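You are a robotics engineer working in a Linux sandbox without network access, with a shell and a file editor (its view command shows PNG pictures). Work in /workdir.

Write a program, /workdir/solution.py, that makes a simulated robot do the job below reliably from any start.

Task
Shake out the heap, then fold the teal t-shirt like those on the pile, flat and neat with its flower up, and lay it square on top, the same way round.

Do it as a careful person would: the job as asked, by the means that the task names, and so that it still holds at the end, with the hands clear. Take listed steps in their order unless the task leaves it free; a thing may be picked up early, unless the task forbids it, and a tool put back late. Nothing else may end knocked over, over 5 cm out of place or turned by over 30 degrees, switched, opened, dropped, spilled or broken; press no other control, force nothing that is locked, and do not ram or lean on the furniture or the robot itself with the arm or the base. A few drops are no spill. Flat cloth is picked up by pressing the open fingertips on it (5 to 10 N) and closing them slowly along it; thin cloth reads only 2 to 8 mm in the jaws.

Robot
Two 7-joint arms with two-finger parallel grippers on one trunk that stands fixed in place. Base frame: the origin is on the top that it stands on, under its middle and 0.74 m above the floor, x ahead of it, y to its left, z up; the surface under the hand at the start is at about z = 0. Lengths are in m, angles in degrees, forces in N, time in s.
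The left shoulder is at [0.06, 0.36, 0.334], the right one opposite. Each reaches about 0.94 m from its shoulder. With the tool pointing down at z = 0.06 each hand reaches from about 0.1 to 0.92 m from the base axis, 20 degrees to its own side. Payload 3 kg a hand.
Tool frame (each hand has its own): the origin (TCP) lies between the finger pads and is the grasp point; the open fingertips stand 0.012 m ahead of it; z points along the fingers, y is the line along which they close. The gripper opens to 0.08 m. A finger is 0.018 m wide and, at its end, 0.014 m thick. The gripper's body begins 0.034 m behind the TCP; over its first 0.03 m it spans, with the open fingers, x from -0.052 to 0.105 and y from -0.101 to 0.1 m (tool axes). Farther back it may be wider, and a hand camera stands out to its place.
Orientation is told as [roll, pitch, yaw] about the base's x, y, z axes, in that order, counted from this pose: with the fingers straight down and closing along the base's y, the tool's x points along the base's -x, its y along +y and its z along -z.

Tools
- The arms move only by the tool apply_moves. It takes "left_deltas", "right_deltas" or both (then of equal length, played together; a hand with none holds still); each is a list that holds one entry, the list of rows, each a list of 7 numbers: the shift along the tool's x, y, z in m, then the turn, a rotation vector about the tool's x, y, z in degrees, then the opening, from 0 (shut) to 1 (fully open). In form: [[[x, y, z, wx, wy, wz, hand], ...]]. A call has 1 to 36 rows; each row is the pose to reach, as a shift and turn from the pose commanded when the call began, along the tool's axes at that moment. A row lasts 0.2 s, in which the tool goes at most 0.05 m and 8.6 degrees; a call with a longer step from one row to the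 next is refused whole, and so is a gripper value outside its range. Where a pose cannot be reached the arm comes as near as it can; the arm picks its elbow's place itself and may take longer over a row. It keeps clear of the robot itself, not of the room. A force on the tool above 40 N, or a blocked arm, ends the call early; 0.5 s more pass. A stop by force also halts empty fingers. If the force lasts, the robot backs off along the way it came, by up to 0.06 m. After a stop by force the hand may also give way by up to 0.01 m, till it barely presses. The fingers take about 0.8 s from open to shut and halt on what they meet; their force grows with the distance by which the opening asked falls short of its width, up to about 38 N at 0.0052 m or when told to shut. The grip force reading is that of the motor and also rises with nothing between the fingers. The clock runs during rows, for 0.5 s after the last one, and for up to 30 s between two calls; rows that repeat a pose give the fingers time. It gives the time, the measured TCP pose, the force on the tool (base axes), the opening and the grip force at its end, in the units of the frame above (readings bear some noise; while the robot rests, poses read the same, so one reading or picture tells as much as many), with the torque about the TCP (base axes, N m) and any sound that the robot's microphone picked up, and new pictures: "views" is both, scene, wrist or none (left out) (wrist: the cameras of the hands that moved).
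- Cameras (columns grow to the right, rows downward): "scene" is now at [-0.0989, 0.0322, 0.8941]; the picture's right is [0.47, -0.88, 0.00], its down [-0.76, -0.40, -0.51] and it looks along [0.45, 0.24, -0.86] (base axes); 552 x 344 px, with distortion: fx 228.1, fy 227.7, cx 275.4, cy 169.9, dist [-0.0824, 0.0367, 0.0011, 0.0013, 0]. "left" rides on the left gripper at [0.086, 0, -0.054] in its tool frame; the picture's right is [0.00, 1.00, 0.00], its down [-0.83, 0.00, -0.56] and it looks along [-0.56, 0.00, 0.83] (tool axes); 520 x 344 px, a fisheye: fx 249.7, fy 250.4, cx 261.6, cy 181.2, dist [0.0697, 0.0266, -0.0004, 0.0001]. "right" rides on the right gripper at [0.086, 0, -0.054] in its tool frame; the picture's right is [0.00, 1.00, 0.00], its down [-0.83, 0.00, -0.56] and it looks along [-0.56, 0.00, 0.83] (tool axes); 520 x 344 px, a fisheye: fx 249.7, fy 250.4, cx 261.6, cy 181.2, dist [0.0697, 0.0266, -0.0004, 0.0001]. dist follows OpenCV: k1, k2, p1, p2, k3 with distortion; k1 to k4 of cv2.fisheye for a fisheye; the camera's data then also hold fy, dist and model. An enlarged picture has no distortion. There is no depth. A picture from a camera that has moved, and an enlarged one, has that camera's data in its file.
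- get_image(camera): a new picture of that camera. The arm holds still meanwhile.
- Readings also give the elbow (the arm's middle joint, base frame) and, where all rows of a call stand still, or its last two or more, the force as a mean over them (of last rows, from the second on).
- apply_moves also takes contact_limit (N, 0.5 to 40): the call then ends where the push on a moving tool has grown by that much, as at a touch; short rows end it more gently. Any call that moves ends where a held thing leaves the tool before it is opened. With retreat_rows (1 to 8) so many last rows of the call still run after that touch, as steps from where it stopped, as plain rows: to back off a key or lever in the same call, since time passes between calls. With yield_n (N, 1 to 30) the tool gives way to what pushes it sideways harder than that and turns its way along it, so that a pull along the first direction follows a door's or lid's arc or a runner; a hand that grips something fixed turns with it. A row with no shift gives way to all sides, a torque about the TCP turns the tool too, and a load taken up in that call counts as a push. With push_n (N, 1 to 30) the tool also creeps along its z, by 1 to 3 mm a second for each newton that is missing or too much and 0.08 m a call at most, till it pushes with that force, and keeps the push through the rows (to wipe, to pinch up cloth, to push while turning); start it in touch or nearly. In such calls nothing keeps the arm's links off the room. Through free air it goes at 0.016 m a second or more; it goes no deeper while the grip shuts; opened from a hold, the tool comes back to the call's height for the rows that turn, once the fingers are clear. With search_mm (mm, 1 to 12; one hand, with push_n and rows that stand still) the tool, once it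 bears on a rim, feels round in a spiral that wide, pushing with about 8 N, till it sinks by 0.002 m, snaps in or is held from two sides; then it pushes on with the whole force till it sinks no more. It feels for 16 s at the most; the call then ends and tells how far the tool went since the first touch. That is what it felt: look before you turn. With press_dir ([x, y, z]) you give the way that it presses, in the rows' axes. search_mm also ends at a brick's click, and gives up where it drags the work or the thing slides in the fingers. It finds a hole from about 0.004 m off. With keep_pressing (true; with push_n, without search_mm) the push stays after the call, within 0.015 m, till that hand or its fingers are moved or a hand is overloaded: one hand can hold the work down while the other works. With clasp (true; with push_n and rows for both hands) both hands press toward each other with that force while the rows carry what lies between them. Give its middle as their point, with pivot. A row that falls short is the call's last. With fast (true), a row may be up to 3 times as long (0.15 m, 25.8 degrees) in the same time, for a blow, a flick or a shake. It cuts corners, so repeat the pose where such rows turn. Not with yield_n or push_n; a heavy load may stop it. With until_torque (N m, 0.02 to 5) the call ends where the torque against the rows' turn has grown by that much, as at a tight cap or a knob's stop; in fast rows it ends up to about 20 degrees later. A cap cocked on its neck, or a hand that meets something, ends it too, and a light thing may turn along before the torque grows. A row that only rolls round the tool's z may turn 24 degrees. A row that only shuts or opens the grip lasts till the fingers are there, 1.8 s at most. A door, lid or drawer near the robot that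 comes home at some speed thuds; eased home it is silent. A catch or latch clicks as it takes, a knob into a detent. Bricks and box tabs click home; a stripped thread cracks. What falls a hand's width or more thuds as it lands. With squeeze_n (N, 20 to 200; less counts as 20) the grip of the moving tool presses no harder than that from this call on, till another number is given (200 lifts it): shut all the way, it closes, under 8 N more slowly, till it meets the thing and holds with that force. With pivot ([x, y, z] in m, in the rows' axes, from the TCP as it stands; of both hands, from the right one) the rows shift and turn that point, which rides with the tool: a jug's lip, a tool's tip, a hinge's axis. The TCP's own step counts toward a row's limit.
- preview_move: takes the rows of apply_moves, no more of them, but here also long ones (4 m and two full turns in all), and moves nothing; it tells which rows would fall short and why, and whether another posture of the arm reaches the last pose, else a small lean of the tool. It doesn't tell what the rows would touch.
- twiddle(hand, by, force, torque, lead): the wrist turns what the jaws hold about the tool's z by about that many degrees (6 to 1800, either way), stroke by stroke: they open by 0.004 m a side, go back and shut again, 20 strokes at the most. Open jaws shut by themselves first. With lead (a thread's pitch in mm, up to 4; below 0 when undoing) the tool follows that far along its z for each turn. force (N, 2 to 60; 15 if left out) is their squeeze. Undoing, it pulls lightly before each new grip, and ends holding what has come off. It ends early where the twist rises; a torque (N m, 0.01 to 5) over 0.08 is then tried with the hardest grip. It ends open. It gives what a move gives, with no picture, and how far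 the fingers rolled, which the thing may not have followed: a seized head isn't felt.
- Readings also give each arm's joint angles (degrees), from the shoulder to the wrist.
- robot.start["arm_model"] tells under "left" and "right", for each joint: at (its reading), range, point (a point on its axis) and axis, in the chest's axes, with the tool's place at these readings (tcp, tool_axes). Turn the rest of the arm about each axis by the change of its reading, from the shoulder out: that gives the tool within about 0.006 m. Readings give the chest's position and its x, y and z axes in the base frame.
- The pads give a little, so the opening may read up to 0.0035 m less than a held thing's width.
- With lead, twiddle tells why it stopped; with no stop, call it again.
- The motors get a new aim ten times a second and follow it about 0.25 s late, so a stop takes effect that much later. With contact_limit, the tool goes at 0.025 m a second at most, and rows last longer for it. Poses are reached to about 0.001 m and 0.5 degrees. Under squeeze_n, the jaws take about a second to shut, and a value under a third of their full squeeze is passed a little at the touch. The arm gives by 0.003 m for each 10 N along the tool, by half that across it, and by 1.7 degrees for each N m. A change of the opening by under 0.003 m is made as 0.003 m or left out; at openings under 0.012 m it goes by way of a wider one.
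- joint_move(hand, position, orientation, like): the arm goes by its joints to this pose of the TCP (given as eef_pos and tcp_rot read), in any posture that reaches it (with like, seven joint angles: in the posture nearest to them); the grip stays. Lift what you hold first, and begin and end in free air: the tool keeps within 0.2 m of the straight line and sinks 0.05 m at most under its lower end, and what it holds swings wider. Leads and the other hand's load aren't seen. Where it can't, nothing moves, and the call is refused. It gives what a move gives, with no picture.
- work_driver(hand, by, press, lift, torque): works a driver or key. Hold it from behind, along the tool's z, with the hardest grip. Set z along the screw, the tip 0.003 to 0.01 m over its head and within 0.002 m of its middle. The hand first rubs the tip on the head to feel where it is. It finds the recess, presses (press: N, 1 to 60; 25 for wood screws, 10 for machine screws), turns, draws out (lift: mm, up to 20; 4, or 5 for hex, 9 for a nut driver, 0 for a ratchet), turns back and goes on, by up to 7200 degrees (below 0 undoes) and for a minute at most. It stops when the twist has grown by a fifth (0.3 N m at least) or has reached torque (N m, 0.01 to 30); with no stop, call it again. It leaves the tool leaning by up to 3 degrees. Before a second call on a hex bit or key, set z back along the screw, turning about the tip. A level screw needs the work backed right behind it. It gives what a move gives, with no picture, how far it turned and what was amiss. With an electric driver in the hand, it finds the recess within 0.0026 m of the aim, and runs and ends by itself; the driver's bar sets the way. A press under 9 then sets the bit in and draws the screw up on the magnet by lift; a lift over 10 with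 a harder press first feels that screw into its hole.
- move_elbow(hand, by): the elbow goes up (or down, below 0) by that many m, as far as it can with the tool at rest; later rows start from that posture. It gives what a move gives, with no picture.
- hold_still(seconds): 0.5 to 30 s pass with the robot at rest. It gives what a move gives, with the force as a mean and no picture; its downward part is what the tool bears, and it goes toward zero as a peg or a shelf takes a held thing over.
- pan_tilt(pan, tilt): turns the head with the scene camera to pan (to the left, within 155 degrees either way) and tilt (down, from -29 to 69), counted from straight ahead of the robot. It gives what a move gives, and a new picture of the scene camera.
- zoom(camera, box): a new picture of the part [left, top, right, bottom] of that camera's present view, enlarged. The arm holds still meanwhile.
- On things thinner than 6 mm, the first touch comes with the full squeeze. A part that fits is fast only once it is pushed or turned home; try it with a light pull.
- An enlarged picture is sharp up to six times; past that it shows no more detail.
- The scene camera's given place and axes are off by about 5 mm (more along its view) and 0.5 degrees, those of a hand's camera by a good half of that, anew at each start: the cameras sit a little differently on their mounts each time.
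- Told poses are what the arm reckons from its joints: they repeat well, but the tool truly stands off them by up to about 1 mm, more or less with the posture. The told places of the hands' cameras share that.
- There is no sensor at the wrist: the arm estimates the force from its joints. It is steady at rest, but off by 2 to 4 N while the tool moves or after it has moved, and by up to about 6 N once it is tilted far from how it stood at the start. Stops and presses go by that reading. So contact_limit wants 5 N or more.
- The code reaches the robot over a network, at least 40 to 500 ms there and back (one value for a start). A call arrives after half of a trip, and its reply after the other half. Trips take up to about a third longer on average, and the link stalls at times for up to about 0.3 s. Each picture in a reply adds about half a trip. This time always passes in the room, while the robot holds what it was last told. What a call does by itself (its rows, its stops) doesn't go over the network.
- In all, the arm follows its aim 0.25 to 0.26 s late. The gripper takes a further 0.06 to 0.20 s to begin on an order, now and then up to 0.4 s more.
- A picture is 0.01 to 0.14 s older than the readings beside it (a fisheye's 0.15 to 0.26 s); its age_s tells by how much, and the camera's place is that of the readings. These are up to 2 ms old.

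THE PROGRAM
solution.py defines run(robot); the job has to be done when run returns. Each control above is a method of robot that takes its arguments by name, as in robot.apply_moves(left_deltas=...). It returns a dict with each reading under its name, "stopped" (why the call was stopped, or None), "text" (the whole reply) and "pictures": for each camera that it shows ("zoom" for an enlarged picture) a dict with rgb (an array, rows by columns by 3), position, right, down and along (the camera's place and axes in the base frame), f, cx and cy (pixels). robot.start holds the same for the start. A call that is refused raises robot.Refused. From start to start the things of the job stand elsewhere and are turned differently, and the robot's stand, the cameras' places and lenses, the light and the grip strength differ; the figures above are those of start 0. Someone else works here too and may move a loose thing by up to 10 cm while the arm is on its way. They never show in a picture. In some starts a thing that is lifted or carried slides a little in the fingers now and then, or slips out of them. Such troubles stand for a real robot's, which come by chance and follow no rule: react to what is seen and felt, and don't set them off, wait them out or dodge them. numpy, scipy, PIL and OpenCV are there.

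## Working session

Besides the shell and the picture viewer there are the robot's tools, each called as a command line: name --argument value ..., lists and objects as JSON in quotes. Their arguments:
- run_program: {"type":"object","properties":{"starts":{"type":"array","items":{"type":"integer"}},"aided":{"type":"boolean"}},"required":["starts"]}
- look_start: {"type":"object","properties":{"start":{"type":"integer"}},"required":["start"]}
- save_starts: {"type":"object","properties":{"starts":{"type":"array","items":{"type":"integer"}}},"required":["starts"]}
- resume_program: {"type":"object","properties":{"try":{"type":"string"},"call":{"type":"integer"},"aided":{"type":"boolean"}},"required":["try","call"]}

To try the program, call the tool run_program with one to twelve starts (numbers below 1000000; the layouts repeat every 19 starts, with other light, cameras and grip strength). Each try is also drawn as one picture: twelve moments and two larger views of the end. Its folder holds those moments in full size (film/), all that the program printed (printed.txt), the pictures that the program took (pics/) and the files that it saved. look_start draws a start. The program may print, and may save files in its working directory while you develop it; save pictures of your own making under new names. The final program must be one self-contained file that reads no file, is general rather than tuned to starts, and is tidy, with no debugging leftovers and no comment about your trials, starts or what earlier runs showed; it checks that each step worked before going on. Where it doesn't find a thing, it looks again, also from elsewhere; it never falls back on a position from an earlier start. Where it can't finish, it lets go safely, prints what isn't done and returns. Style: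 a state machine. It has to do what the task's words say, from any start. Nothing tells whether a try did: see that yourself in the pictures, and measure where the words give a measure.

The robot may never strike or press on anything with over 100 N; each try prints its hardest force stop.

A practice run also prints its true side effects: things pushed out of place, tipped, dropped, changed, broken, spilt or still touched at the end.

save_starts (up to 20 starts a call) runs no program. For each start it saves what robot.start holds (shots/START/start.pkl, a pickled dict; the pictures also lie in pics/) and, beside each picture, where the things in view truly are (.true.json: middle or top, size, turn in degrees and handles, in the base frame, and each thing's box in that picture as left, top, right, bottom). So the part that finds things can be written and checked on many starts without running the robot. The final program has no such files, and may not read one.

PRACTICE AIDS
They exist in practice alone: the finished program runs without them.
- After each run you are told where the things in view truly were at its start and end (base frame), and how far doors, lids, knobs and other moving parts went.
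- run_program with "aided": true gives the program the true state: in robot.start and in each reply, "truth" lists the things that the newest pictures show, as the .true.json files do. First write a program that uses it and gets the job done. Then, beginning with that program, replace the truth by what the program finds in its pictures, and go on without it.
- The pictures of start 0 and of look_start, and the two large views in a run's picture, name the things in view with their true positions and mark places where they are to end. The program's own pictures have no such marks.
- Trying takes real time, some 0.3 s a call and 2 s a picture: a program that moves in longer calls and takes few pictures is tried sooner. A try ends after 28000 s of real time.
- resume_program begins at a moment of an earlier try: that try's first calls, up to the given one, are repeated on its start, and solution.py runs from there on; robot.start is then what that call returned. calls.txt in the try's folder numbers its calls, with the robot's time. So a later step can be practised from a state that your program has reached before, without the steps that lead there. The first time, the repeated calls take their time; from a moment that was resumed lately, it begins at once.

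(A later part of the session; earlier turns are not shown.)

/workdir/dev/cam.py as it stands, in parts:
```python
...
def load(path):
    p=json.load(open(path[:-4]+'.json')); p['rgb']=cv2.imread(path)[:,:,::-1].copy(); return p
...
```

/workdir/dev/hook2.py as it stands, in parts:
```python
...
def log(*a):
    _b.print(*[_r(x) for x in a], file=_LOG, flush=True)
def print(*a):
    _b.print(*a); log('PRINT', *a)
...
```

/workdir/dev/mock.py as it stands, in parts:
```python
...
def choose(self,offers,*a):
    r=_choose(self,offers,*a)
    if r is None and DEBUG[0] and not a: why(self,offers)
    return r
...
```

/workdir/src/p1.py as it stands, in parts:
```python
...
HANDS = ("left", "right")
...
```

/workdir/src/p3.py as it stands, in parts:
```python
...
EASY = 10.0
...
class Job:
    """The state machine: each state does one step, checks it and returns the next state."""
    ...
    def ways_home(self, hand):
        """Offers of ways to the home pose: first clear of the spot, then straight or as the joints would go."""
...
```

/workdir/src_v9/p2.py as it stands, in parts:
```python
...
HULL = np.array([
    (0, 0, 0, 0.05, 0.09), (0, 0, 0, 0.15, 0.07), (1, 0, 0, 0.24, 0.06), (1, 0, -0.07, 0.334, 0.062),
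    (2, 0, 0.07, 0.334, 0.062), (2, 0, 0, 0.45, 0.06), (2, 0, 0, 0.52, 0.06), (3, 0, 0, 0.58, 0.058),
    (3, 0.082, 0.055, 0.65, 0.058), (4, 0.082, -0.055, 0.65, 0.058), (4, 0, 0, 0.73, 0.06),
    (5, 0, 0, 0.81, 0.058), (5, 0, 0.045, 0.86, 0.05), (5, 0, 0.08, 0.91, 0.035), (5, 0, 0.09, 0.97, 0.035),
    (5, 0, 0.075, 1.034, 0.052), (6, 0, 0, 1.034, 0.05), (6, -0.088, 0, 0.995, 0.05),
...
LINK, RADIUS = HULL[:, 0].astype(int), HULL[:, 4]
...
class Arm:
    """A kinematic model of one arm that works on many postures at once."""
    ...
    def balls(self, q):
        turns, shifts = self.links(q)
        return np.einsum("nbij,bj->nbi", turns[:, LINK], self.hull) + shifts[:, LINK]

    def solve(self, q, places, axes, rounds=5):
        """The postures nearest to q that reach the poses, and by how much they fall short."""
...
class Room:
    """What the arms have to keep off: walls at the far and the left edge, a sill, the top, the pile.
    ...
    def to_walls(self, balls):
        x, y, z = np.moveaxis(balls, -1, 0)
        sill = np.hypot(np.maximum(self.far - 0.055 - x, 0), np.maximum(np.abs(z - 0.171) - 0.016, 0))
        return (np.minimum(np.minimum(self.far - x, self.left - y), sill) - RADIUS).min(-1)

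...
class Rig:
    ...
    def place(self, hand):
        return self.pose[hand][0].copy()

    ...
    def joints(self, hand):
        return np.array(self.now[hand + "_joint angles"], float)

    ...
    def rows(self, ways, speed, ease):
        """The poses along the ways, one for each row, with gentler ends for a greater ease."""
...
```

View /workdir/pics/m1.png

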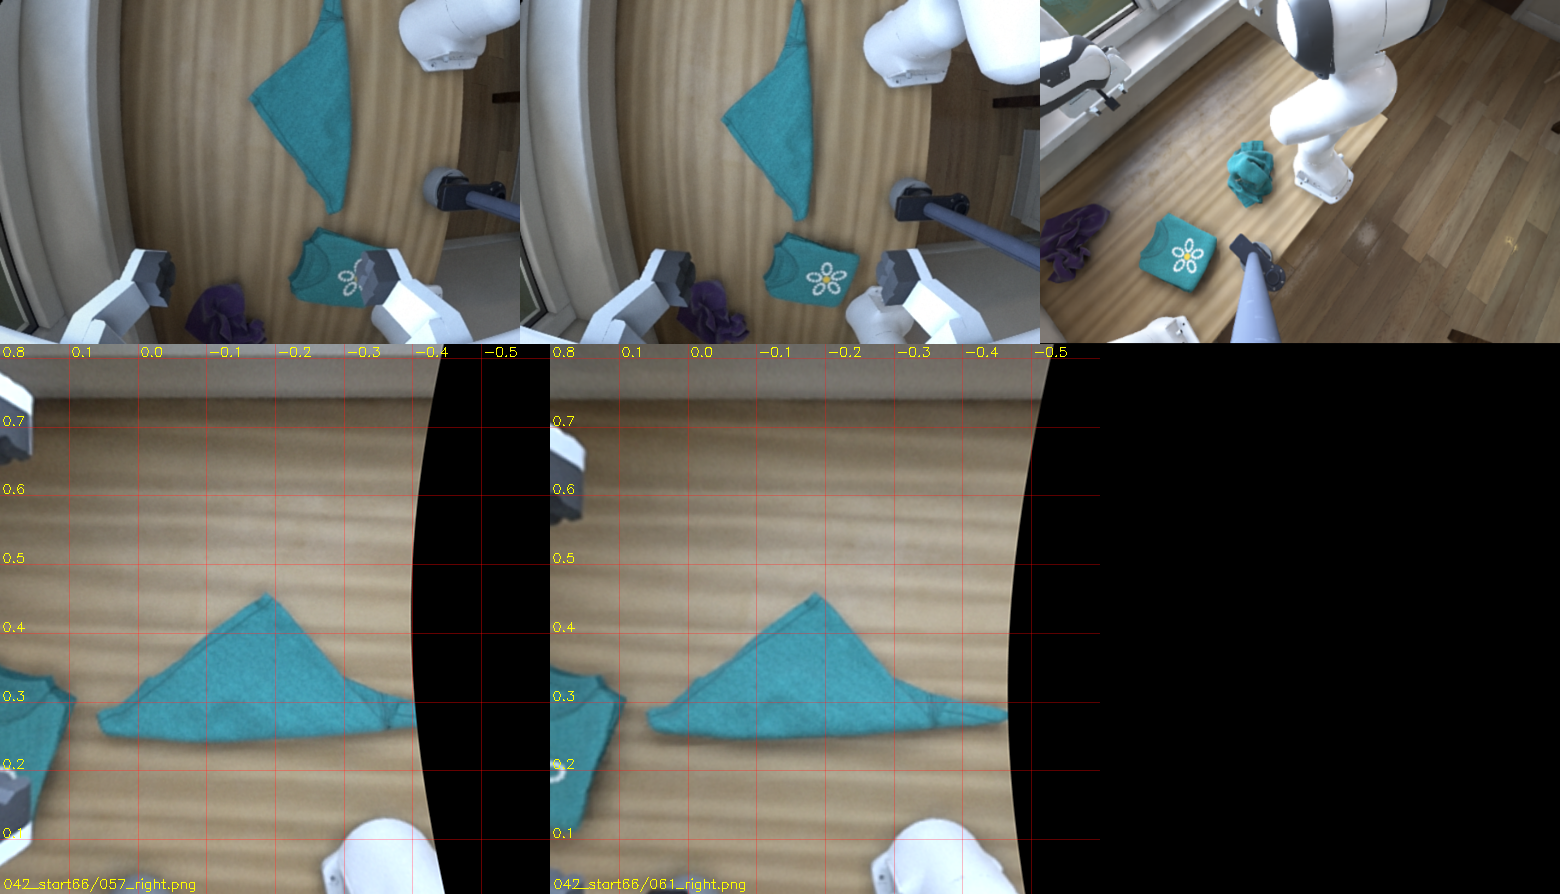

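```bash
cd /workdir; for r in 031_start45 033_start45 041_start64 042_start83; do sed -n 2,2p runs/$r/log.txt | cut -c1-260; done; cat runs/042_start83/printed.txt | head; python3 - <<'E'
import pickle,json
for n in (7,26):
    s=pickle.load(open(f'shots/{n}/start.pkl','rb'))
    print({k:s[k] for k in s if any(w in k for w in ('eef','rot','joint','elbow','head'))})
for r in ['031_start45','041_start64','042_start83']:
    print(r,[json.load(open(f'runs/{r}/pics/000_{c}.json'))['position'] for c in ('left','right','scene')])
E
sed -n 1,80p dev/mock.py; cat dev/all.sh
```

```text
#1 apply n=7 t=2.4 w=3 | l 0.419 0.340 0.359 F 0.2 -1.5 2.0 w 0.0800 q -4 -35 6 148 4 67 -0 | r 0.420 -0.360 0.360 F 0.2 -0.5 0.1 w 0.0800 q -17 -36 15 148 10 68 -8
#1 apply n=7 t=3.0 w=4 | l 0.420 0.339 0.360 F -0.6 -1.1 1.8 w 0.0800 q -4 -35 7 148 4 67 -0 | r 0.420 -0.361 0.360 F 1.0 0.2 0.4 w 0.0800 q -17 -36 15 148 10 68 -9
#1 apply n=8 t=3.1 w=3 | l 0.420 0.341 0.361 F -0.3 -0.7 -1.8 w 0.0800 q 18 -36 -13 148 -8 68 10 | r 0.419 -0.361 0.359 F -0.6 0.6 1.1 w 0.0800 q -9 -36 8 148 5 67 -4
#1 apply n=8 t=2.5 w=3 | l 0.420 0.340 0.360 F -1.0 -1.3 0.1 w 0.0800 q 22 -36 -17 148 -11 68 13 | r 0.420 -0.360 0.359 F -0.2 -1.6 -0.3 w 0.0800 q -17 -36 14 148 9 68 -8 !! the left forearm leant on something, up to 8 N
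spread_by_hem: a move was stopped (stopped in row 11 (right hand): the held thing left the tool; the commanded pose is now the measured one)
The shirt lies folded on the pile.
{'left_eef_pos': [0.5473, -0.0514, 0.3093], 'left_tcp_rot': [0.1, 0.0, 0.0], 'left_joint angles': [36.6, 16.7, 4.0, 99.8, -1.3, 63.6, 41.0], 'left_elbow': [0.192, 0.254, 0.6131], 'right_eef_pos': [0.3729, -0.5588, 0.2885], 'right_tcp_rot': [0.0, 0.0, 0.1], 'right_joint angles': [-33.8, -28.5, 1.3, 153.9, 0.8, 54.6, -33.1], 'right_elbow': [-0.0039, -0.315, 0.651], 'head pan, tilt': [-49.6, 62.5]}
{'left_eef_pos': [0.5704, -0.0166, 0.317], 'left_tcp_rot': [0.0, 0.0, 0.0], 'left_joint angles': [32.8, 15.6, 4.0, 100.1, -1.2, 64.3, 37.2], 'left_elbow': [0.195, 0.266, 0.6159], 'right_eef_pos': [0.4421, -0.5015, 0.3527], 'right_tcp_rot': [0.0, 0.0, 0.0], 'right_joint angles': [-20.4, -25.5, 0.1, 141.6, 0.0, 63.9, -20.4], 'right_elbow': [0.0019, -0.3379, 0.6549], 'head pan, tilt': [-49.5, 65.8]}
031_start45 [[0.3936, -0.0663, 0.4174], [0.2594, -0.5334, 0.4164], [-0.1037, -0.0294, 0.8888]]
041_start64 [[0.472, -0.0397, 0.4072], [0.2447, -0.4594, 0.4131], [-0.106, -0.0276, 0.8865]]
042_start83 [[0.495, -0.0328, 0.323], [0.3261, -0.5538, 0.3938], [-0.1236, -0.0442, 0.8838]]
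"""Offline dry run: kinematic robot, painted pictures, scripted cloth."""
import sys,pickle,json,time
exec(open('src/p1.py').read()+open('src/p2.py').read()+open('src/p3.py').read())
PILES={0:(.163,.562,-17),1:None}
def dens(P,n=12):
    P=np.array(P,float); return np.vstack([np.linspace(a,b,n,endpoint=False) for a,b in zip(P,np.roll(P,-1,0))])
def shirt_poly(tuck):
    t=[(0.27,0.18),(0.36,0.18)] if tuck else [(0.27,0.205),(0.33,0.24)]
    h=[(0,0.157),(0.26,0.157)]+t+[(0.39,0.135),(0.44,0.055),(0.425,0)]
    return h+[(u,-v) for u,v in h[-2::-1]]
class Refused(Exception): pass
class Mock:
    Refused=Refused
    def __init__(s,n,case):
        s.start=pickle.load(open(f'shots/{n}/start.pkl','rb')); s.case=case
        s.arms={h:Arm(s.start,h) for h in HANDS}; s.q={h:np.array([s.start[h+'_joint angles']]) for h in HANDS}
        s.w={h:0.08 for h in HANDS}; s.t=0; s.head=s.start['head pan, tilt']
        T=json.load(open(f'shots/{n}/pics/000_scene.true.json'))['things']; c=np.array(T[0]['centre'][:2])
        s.far=0.645 if c[0]<0.15 else 0.745; s.left=0.545 if c[1]<0 else 0.845
        import glob
        p=[t for m in (n,n+19) for f in glob.glob(f'shots/{m}/pics/*.true.json') for t in json.load(open(f))['things'] if 'yaw' in t]
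        if p: p=max(p,key=lambda t:t['centre'][2]); pc,pa=np.array(p['centre'][:2]),p['yaw']+90
        else:
            b=[as_folded(x) for x in patches(s.start['pictures']['scene'],0.04,Room(s.far,s.left).bounds())]; b=[x for x in b if x][0]; pc,pa=b.point(b.length/2),angle_of(b.along)
        s.pile=Frame(pc-0.106*heading(pa),heading(pa),0.212,0.178)
        s.cloth=[c+0.085*heading(a) for a in range(0,360,30)]; s.cmd={h:s.fk(h) for h in HANDS}
        s.flower=None; s.worst={}; s.state=''; s.room=Room(s.far,s.left,s.pile,0.042); s.calls=0
    def fk(s,h):
        a=s.arms[h]; T,S=a.links(s.q[h]); return T[0,7]@a.tcp+S[0,7],T[0,7]@a.tool
    def reply(s,cams=()):
        s.calls+=1
        r={'t':s.t,'stopped':None,'text':'','pictures':{c:s.paint(c) for c in cams}}
        for h in HANDS:
            p,R=s.fk(h); r[h+'_eef_pos']=p; r[h+'_tcp_rot']=Rotation.from_matrix(R@TOOL_DOWN).as_euler('xyz',degrees=True)
            r[h+'_gripper_width']=s.w[h]; r[h+'_contact_force']=[0,0,0]; r[h+'_joint angles']=s.q[h][0]
        return r
    def paint(s,cam):
        if cam in HANDS:
            pic=dict(s.start['pictures'][cam]); p,R=s.fk(cam)
            pic.update(position=p+R@HAND_CAMERA,right=R[:,1],down=R@[-.829,0,-.559],along=R@[-.559,0,.829])
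        else:
            pic=dict(s.start['pictures']['scene']); pan,tilt=s.head; R=turn(UP,pan)@turn(ACROSS,tilt)
            pic.update(right=-R[:,1],down=-R[:,2],along=R[:,0])
        H,W=pic['rgb'].shape[:2]; im=np.full((H,W,3),(120,115,110),np.uint8)
        d=rays(pic,np.mgrid[:W,:H].reshape(2,-1).T); g=pic['position']-d*(pic['position'][2]/np.minimum(d[:,2:],-1e-6))
        im[((g[:,0]<s.far)&(g[:,0]>-.1)&(g[:,1]<s.left)&(g[:,1]>s.left-1.24)).reshape(W,H).T]=(160,125,85)
        def poly(P,z,c):
            P=np.insert(dens(P),2,z,axis=1)
            if ((P-pic['position'])@pic['along']).min()>0.03: cv2.fillPoly(im,[np.rint(project(pic,P)*8).astype(np.int32)],c,shift=3)
        def flower(c,z):
            for k in range(5): poly([c+0.025*heading(72*k)+0.011*heading(a) for a in range(0,360,30)],z,(230,230,220))
        if cam in HANDS or s.left<0.6:
            poly(s.pile.corners(),0.042,(40,130,140)); flower(s.pile.point(0.075),0.042)
        if s.cloth is not None: poly(s.cloth,0.006,(40,130,140))
        if s.flower is not None: flower(s.flower,0.01)
        pic['rgb']=im; return pic
    def note(s):
        b={h:s.arms[h].balls(s.q[h])[0] for h in HANDS}
        v=dict(arms=gap(b['left'],RADIUS,b['right'],RADIUS),wall=min(s.room.to_walls(x) for x in b.values()),gnd=min(s.room.to_ground(x) for x in b.values()),q6=min(q[0,5] for q in s.q.values()),own=min(gap(x[WRIST],RADIUS[WRIST],x[TRUNK],RADIUS[TRUNK]) for x in b.values()))
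        w=s.worst.setdefault(s.state,{})
        for k in v: w[k]=min(w.get(k,9),v[k])
    def apply_moves(s,views=None,fast=False,push_n=None,**k):
        hs=[h for h in HANDS if h+'_deltas' in k]; n=len(k[hs[0]+'_deltas'][0]); assert n<=36
        base=dict(s.cmd)
        for i in range(n):
            for h in hs:
                row=k[h+'_deltas'][0][i]; assert 0<=row[6]<=1
                p=base[h][0]+base[h][1]@row[:3]; R=base[h][1]@Rotation.from_rotvec(row[3:6],degrees=True).as_matrix()
                f=3 if fast else 1
                if np.linalg.norm(p-s.cmd[h][0])>0.05*f or np.degrees(Rotation.from_matrix(R.T@s.cmd[h][1]).magnitude())>8.6*f: raise Refused('step')
                s.cmd[h]=p,R
                s.q[h],m=s.arms[h].solve(s.q[h],(p-(0.008*UP if push_n else 0))[None],R[None],8); s.w[h]=max(0.003,row[6]*JAW)
                w=s.worst.setdefault(s.state,{}); w['miss']=min(w.get('miss',0),-m[0])
            s.note(); s.t+=0.2
        if push_n:
            for h in hs: s.cmd[h]=s.fk(h)
        s.t+=0.7
        if views and s.state=='fold_side': return dict(s.reply(),pictures={h:dict(s.paint(h),rgb=np.zeros((344,520,3),np.uint8)) for h in hs})
        if views and s.state=='fold_half': s.cloth=[p-[0.11,0] for p in s.cloth]
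        return s.reply(hs if views else ())
c=${1:-F}
(OMP_NUM_THREADS=1 python3 dev/mock.py $c 0 1 2 3 4 5 6 7 8 9 > /tmp/a.txt 2>&1 &  OMP_NUM_THREADS=1 python3 dev/mock.py $c 10 11 12 13 14 15 16 17 18 > /tmp/b.txt 2>&1; wait); cat /tmp/a.txt /tmp/b.txt | cut -c1-260
```

```bash
cd /workdir; sed -n 80,175p dev/mock.py; cat > /tmp/t1.py <<'E'
import pickle,json
exec(open('src/p1.py').read()+open('src/p2.py').read()+open('src/p3.py').read())
s=pickle.load(open('shots/26/start.pkl','rb')); a=Arm(s,'left'); room=Room(0.745,0.545)
for q in ([22,-36,-17,148,-11,68,13],[30,-36,-12,152,-9,63,20],[18,-36,-13,148,-8,68,10],[3,-35,0,148,0,67,3]):
    b=a.balls(np.array([q],float))[0]; i=np.argmax(b[:,1]+RADIUS); print(q,room.to_walls(b).round(3),HULL[i],b[i].round(3))
E
python3 /tmp/t1.py
```

```text
        return s.reply(hs if views else ())
    def get_image(s,camera): return s.reply([camera])
    def pan_tilt(s,pan,tilt): s.head=pan,tilt; return s.reply(['scene'])
    def zoom(s,camera,box): return {'pictures':{'zoom':s.paint('scene')}}
    def move_elbow(s,hand,by):
        s.q[hand]=s.arms[hand].upright(*s.fk(hand))[None]; s.t+=2; return s.reply()
    def joint_move(s,hand,position,orientation,like):
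        s.swings=getattr(s,'swings',0)+1
        for q in np.linspace(s.q[hand][0],like,20): s.q[hand]=q[None]; s.note()
        s.cmd[hand]=s.fk(hand); s.t+=2; return s.reply()
_choose=Rig.choose
DEBUG=[False]
def why(rig,offers):
    res=rig.rehearse({h:[w for _,w in o] for h,o in offers.items()})
    for h in offers:
        balls,room,strain=res[h]; print('   why unreachable',int(np.isinf(strain).sum())); room=np.where(np.isinf(strain),-9+room,room)
        i=int(np.argmax(room)); b=balls[i]
        terms=dict(wall=rig.room.to_walls(b)-.015,own=gap(b[:,WRIST],RADIUS[WRIST],b[:,TRUNK],RADIUS[TRUNK])-.02,mast=gap(b[:,WRIST],RADIUS[WRIST],MAST[:,:3],MAST[:,3])-.01,gnd=3*rig.room.to_ground(b))
        w=offers[h][i][1]
        print('   why',h,'ok',int((room>=0).sum()),'/',len(room),'best',round(room[i],3),'cost',offers[h][i][0],{k:(round(float(v.min()),3),int(v.argmin())) for k,v in terms.items()},'of',len(b),np.round(w[1 if len(w)>1 else 0][0],3))
    g=[(gap(res['left'][0][i],RADIUS,res['right'][0][j],RADIUS),i,j) for i in (np.where((res['left'][1]>=0)&np.isfinite(res['left'][2]))[0] if 'left' in offers else [0])[:120] for j in (np.where((res['right'][1]>=0)&np.isfinite(res['right'][2]))[0] if 'right' in offers else [0])[:120]]
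    if g: x=max(g,key=lambda x:x[0].min()); k=int(x[0].argmin()); a,b=res['left'][0][x[1],k],res['right'][0][x[2],k]; d=cdist(a,b)-RADIUS[:,None]-RADIUS; print('   why arms',np.round(x[0],3).tolist(),np.unravel_index(d.argmin(),d.shape),a[-6].round(2),b[-6].round(2))
def choose(self,offers,*a):
    r=_choose(self,offers,*a)
    if r is None and DEBUG[0] and not a: why(self,offers)
    return r
Rig.choose=choose
_safe=Rig.safe
def safe(self,ways):
    r=_safe(self,ways)
    if not r and DEBUG[0]: why(self,{h:[(0,w)] for h,w in ways.items()}); print({h:self.joints(h).round() for h in HANDS},{h:yaw_of(self.axes(h)) for h in HANDS})
    return r
Rig.safe=safe
def dry(n,case,verbose=False):
    DEBUG[0]=verbose; m=Mock(n,case); job=Job(m); G=globals(); job.check_stack=lambda:None
    G['hanging_outline']=lambda pic,grip: np.rint(project(pic,np.array([grip,grip-(0.47 if job.passes else 0.3)*UP,grip-0.1*ACROSS]))).astype(int)
    G['lowest_tip']=lambda sc,a,b,grip: grip+[-0.03,0.03*(-1)**n,-(0.43 if job.passes else 0.24)]
    orig=job.let_go
    m.hem=np.array([-1.,0]); Patch.seam=lambda p,f: 0.05*(f.along@m.hem>0.9); m.up=case=='F'
    def let_go(hands,*a,**k):
        L,R=[job.rig.place(h)[:2] for h in HANDS]; st=m.state; c=(L+R)/2; m.flower=None
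        if st=='spread_by_corners':
            j=1 if n%2 else -1; m.cloth=[c+[x,j*y] for x,y in ((-.01,.26),(.05,.2),(.18,.05),(.25,-.07),(.27,-.14),(.15,-.15),(.03,-.2),(-.01,-.26))]
        elif st=='spread_by_sleeves':
            m.cloth=[c+p for p in ((-.01,.235),(.05,.2),(.06,.157),(.33,.157),(.33,-.157),(.06,-.157),(.05,-.2),(-.01,-.235))]
            m.hem=np.array([-1.,0])
            if case in 'STUV' and not hasattr(m,'did'):
                m.did=1
                m.hem=heading((90,-90,70,-110)['STUV'.index(case)]+10*(n%3-1)); f=Frame(c+[0.18,0]-0.2*m.hem,m.hem); m.cloth=[f.point(*p) for p in shirt_poly(1)]
        elif st=='spread_by_hem':
            d=np.array([-1.,0]); m.hem=d; m.f=Frame(c-0.025*d,d); m.P=np.array(shirt_poly(n%2)); m.cloth=[m.f.point(*p) for p in m.P]
            if case=='R' and not hasattr(m,'did'): m.did=1; m.f=Frame(c-0.025*d,d); m.cloth=[m.f.point(min(p[0],0.37),p[1]*0.94) for p in m.P]
            if m.up: m.flower=m.f.point(0.29)
        elif st in ('turn_over','spread_by_shoulders'):
            d=np.array([-1.,0]) if st!='turn_over' else np.array([0,1.])*np.sign((R-L)[0]); m.hem=d; m.up=False
            kk=0.33 if st!='turn_over' else 0.28
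            f=Frame(c-kk*d,d); m.cloth=[f.point(min(p[0],kk+0.02),p[1]) for p in shirt_poly(1)]
        elif st=='fold_side':
            sd=job.sides_left[0]; m.P[:,1]=sd*np.minimum(sd*m.P[:,1],job.crease(m.P[:,0])); m.cloth=[m.f.point(*p) for p in m.P]
        elif st=='fold_half':
            m.cloth=[c+p for p in ((-.175,.09),(.03,.092),(.045,.05),(.045,-.05),(.03,-.092),(-.175,-.09))]; m.flower=c+[-0.095,0]
        elif st=='tow': m.cloth=None
        if verbose or st=='tow': print('   release',st,[(h,np.round(job.rig.place(h),3).tolist(),round(yaw_of(job.rig.axes(h))),round(math.degrees(math.acos(min(1,-job.rig.axes(h)[2,2]))))) for h in hands])
        orig(hands,*a,**k)
    job.let_go=let_go
    state=job.survey; out=[]
    while state:
        m.state=state.__name__; t=time.time(); t0=m.t
        try: state=state()
        except Trouble as e:
            import traceback
            print(n,case,'TROUBLE in',m.state,e,[f.name+':%d'%f.lineno for f in traceback.extract_tb(e.__traceback__)][1:]); return job,m
        if verbose: print(m.state,'cpu %.1f sim %.0f'%(time.time()-t,m.t-t0),{k:round(float(v),3) for k,v in m.worst.get(m.state,{}).items()})
    print(n,case,'turned'*('turn_over' in m.worst),job.spreads,getattr(m,'swings',0),'ok t=%.0f calls=%d middle=%.2f top=%.3f'%(m.t,m.calls,job.middle,job.room.pile_top),{k:(round(float(min(w[k] for w in m.worst.values())),3),min(m.worst,key=lambda s:m.worst[s][k])) for k in ('arms','wall','q6','gnd','own')})
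    return job,m
if __name__=='__main__':
    ns=[int(a) for a in sys.argv[2:]]
    for n in ns:
        for case in sys.argv[1].replace('v',''): dry(n,case,'v' in sys.argv[1])
[22, -36, -17, 148, -11, 68, 13] 0.005 [ 4.     0.082 -0.055  0.65   0.058] [-0.036  0.482  0.627]
[30, -36, -12, 152, -9, 63, 20] 0.001 [ 4.     0.082 -0.055  0.65   0.058] [-0.017  0.486  0.631]
[18, -36, -13, 148, -8, 68, 10] 0.018 [ 4.     0.082 -0.055  0.65   0.058] [-0.042  0.469  0.63 ]
[3, -35, 0, 148, 0, 67, 3] 0.053 [ 1.     0.    -0.07   0.334  0.062] [0.064 0.43  0.334]
```

save_starts --starts '[83,64,45]'

```text
shots/83: start.pkl, pics/000_scene.true.json, pics/000_right.true.json, pics/000_left.true.json
shots/64: start.pkl, pics/000_scene.true.json, pics/000_right.true.json, pics/000_left.true.json
shots/45: start.pkl, pics/000_scene.true.json, pics/000_right.true.json, pics/000_left.true.json
```

```bash
cd /workdir; cat > /tmp/t1.py <<'E'
import pickle,json,sys
sys.argv=['x']
exec(open('dev/mock.py').read().split("if __name__")[0])
for n in (83,64,45):
    class R: start=pickle.load(open(f'shots/{n}/start.pkl','rb'))
    job=Job(R); rig=job.rig
    print(n,rig.joints('left'),rig.place('left'))
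    w=rig.choose({h:job.ways_home(h) for h in HANDS},EASY)
    print([np.round(p[0],3).tolist() for p in w['left']])
    a=rig.arms['left']; q=rig.joints('left')[None]
    for p,r,_ in rig.rows(w,0.4,2)['left']:
        q,_=a.solve(q,p[None],r[None],8); print('  ',q[0].round(),Room(.745,.545).to_walls(a.balls(q)).round(3))
E
python3 /tmp/t1.py
python3 - <<'E'
import glob,re,pickle,sys
exec(open('/workdir/src/p1.py').read()+open('/workdir/src/p2.py').read()+open('/workdir/src/p3.py').read())
s=pickle.load(open('/workdir/shots/26/start.pkl','rb')); a=Arm(s,'left'); room=Room(2,0.545)
out=[]
for d in sorted(glob.glob('/workdir/runs/0[34]*')):
    n=int(d.split('start')[1])%19
    if n not in (6,7,9,10,12,14,16): continue
    try: L=open(d+'/log.txt').read().split('\n')
    except: continue
    st=''
    for l in L:
        if l.startswith('STATE'): st=l.split()[1]
        m=re.search(r'\| l ([-\d. ]+) F [^|]* q ((?:-?\d+ ?){7})',l)
        if m:
            q=np.array([m.group(2).split()],float); r=room.to_walls(a.balls(q))[0]
            if r<0.04: out.append((round(r,3),d[-11:],st,l.split()[0],m.group(1),m.group(2)))
for o in sorted(out)[:40]: print(o)
E
```

```text
83 [37.3 21.4 -0.3 98.9  0.1 59.8 37. ] [ 0.5813 -0.033   0.2694]
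[[0.481, -0.033, 0.269], [0.466, 0.06, 0.292], [0.451, 0.154, 0.315], [0.435, 0.247, 0.337], [0.42, 0.34, 0.36]]
   [ 39.  17.   0. 106.  -0.  57.  39.] [0.068]
   [ 41.   8.   2. 118.  -0.  54.  43.] [0.07]
   [ 38.  -2.  -0. 128.  -0.  54.  38.] [0.068]
   [ 36. -11.  -3. 135.  -1.  55.  33.] [0.066]
   [ 33. -19.  -7. 141.  -3.  58.  28.] [0.055]
   [ 29. -27. -11. 145.  -5.  62.  22.] [0.027]
   [ 25. -34. -15. 147.  -9.  66.  16.] [0.008]
   [ 23. -37. -17. 148. -11.  68.  13.] [0.002]
64 [32.3 15.3  7.3 95.2 -2.1 69.6 40.1] [ 0.5587 -0.0395  0.3534]
[[0.459, -0.04, 0.353], [0.449, 0.055, 0.355], [0.439, 0.15, 0.357], [0.43, 0.245, 0.358], [0.42, 0.34, 0.36]]
   [ 33.  10.   8. 102.  -2.  68.  42.] [0.065]
   [ 35.   2.  10. 113.  -0.  65.  45.] [0.066]
   [ 32.  -7.   7. 124.   1.  64.  39.] [0.064]
   [ 30. -15.   4. 132.   1.  63.  33.] [0.062]
   [ 27. -23.  -0. 139.  -0.  64.  27.] [0.057]
   [ 24. -29.  -5. 144.  -3.  65.  21.] [0.036]
   [ 20. -34. -10. 147.  -6.  67.  14.] [0.023]
   [ 18. -36. -13. 148.  -8.  68.  10.] [0.019]
45 [ 10.3   9.4  37.4 104.1  -6.2  68.6  49.6] [ 0.4807 -0.066   0.3639]
[[0.481, -0.066, 0.364], [0.466, 0.036, 0.363], [0.45, 0.137, 0.362], [0.435, 0.238, 0.361], [0.42, 0.34, 0.36]]
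   [  9.   6.  37. 108.  -4.  68.  47.] [0.054]
   [  3.  -6.  35. 119.   3.  65.  37.] [0.053]
   [  1. -16.  31. 129.   9.  65.  27.] [0.053]
   [ -1. -23.  25. 136.  11.  66.  18.] [0.053]
   [ -2. -30.  19. 142.  10.  66.  10.] [0.053]
   [ -5. -34.  12. 146.   7.  67.   2.] [0.053]
   [ -7. -35.   9. 148.   6.  67.  -2.] [0.054]
(np.float64(0.001), '033_start44', 'spread_by_sleeves', '#93', '0.401 0.263 0.336', '30 -36 -12 152 -9 63 20 ')
(np.float64(0.005), '042_start83', 'survey', '#1', '0.420 0.340 0.360', '22 -36 -17 148 -11 68 13 ')
(np.float64(0.013), '042_start66', 'fold_side', '#149', '0.418 0.302 0.359', '23 -35 -12 148 -8 67 16 ')
(np.float64(0.018), '032_start48', 'survey', '#1', '0.420 0.340 0.360', '18 -36 -13 148 -8 68 11 ')
(np.float64(0.018), '041_start63', 'survey', '#1', '0.419 0.339 0.360', '18 -36 -13 148 -8 68 11 ')
(np.float64(0.018), '041_start64', 'survey', '#1', '0.420 0.341 0.361', '18 -36 -13 148 -8 68 10 ')
(np.float64(0.018), '042_start66', 'survey', '#1', '0.420 0.339 0.359', '18 -36 -13 148 -8 68 11 ')
(np.float64(0.018), '042_start67', 'survey', '#1', '0.421 0.340 0.360', '18 -36 -13 147 -8 68 11 ')
(np.float64(0.019), '041_start63', 'spread_by_corners', '#42', '0.419 0.295 0.360', '21 -35 -10 147 -6 67 15 ')
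(np.float64(0.021), '031_start47', 'survey', '#1', '0.420 0.339 0.360', '17 -36 -12 148 -7 68 10 ')
(np.float64(0.021), '042_start66', 'spread_by_hem', '#140', '0.422 0.299 0.357', '21 -34 -10 147 -6 67 15 ')
(np.float64(0.022), '042_start66', 'fold_side', '#169', '0.418 0.300 0.357', '20 -35 -9 148 -6 67 15 ')
(np.float64(0.023), '031_start44', 'spread_by_hem', '#97', '0.420 0.293 0.359', '21 -34 -9 147 -6 67 16 ')
(np.float64(0.023), '031_start47', 'survey', '#9', '0.420 0.340 0.360', '16 -36 -12 148 -7 68 10')
(np.float64(0.023), '032_start54', 'survey', '#1', '0.420 0.340 0.359', '16 -36 -12 148 -7 68 10 ')
(np.float64(0.024), '041_start63', 'grab', '#9', '0.419 0.295 0.360', '20 -34 -9 147 -6 67 15 ')
(np.float64(0.024), '041_start63', 'spread_by_sleeves', '#56', '0.421 0.296 0.357', '20 -34 -9 147 -6 67 15 ')
(np.float64(0.024), '041_start64', 'grab', '#9', '0.420 0.285 0.360', '21 -34 -8 147 -5 67 16 ')
(np.float64(0.024), '042_start69', 'spread_by_corners', '#42', '0.420 0.296 0.360', '20 -34 -9 147 -5 67 14 ')
(np.float64(0.026), '041_start64', 'grab', '#13', '0.419 0.285 0.360', '20 -34 -8 147 -4 67 15')
(np.float64(0.027), '031_start44', 'turn_over', '#83', '0.419 0.296 0.358', '19 -34 -8 147 -5 67 15 ')
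(np.float64(0.027), '041_start63', 'grab', '#14', '0.419 0.296 0.360', '19 -34 -8 147 -5 67 14')
(np.float64(0.029), '031_start47', 'grab', '#13', '0.420 0.301 0.360', '18 -34 -8 147 -5 67 14 ')
(np.float64(0.029), '033_start50', 'spread_by_hem', '#74', '0.420 0.295 0.360', '19 -34 -7 147 -5 67 14 ')
(np.float64(0.03), '031_start44', 'fold_side', '#108', '0.419 0.295 0.360', '18 -34 -7 147 -4 67 14 ')
(np.float64(0.03), '033_start44', 'spread_by_corners', '#79', '0.420 0.295 0.360', '18 -34 -7 147 -4 67 14 ')
(np.float64(0.032), '031_start47', 'grab', '#18', '0.419 0.301 0.360', '17 -34 -7 147 -4 68 13')
(np.float64(0.032), '042_start69', 'spread_by_sleeves', '#56', '0.419 0.296 0.357', '18 -34 -6 147 -4 67 14 ')
(np.float64(0.033), '041_start63', 'spread_by_hem', '#69', '0.419 0.294 0.359', '17 -34 -6 147 -4 67 14 ')
(np.float64(0.033), '042_start66', 'spread_by_corners', '#87', '0.418 0.302 0.357', '16 -35 -6 148 -4 66 12 ')
(np.float64(0.033), '042_start69', 'spread_by_sleeves', '#67', '0.419 0.297 0.357', '17 -34 -6 147 -4 67 13 ')
(np.float64(0.035), '031_start47', 'spread_by_hem', '#75', '0.420 0.300 0.357', '16 -34 -6 147 -4 67 13 ')
(np.float64(0.036), '041_start63', 'fold_half', '#130', '0.420 0.295 0.358', '16 -34 -5 147 -3 67 13 ')
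(np.float64(0.036), '041_start63', 'fold_side', '#105', '0.420 0.295 0.358', '16 -34 -5 147 -4 67 13 ')
(np.float64(0.036), '041_start63', 'spread_by_hem', '#94', '0.422 0.293 0.359', '16 -34 -5 147 -3 67 13 ')
(np.float64(0.036), '041_start64', 'spread_by_corners', '#41', '0.420 0.285 0.360', '17 -34 -4 147 -2 67 14 ')
(np.float64(0.036), '042_start66', 'spread_by_sleeves', '#101', '0.422 0.301 0.358', '16 -33 -6 147 -4 67 12 ')
(np.float64(0.037), '042_start66', 'fold_side', '#159', '0.418 0.302 0.359', '15 -35 -5 148 -4 67 12 ')
(np.float64(0.038), '042_start67', 'spread_by_corners', '#45', '0.419 0.285 0.359', '16 -34 -4 147 -2 67 14 ')
(np.float64(0.038), '042_start67', 'spread_by_sleeves', '#59', '0.421 0.282 0.359', '17 -33 -4 146 -2 67 14 ')
```

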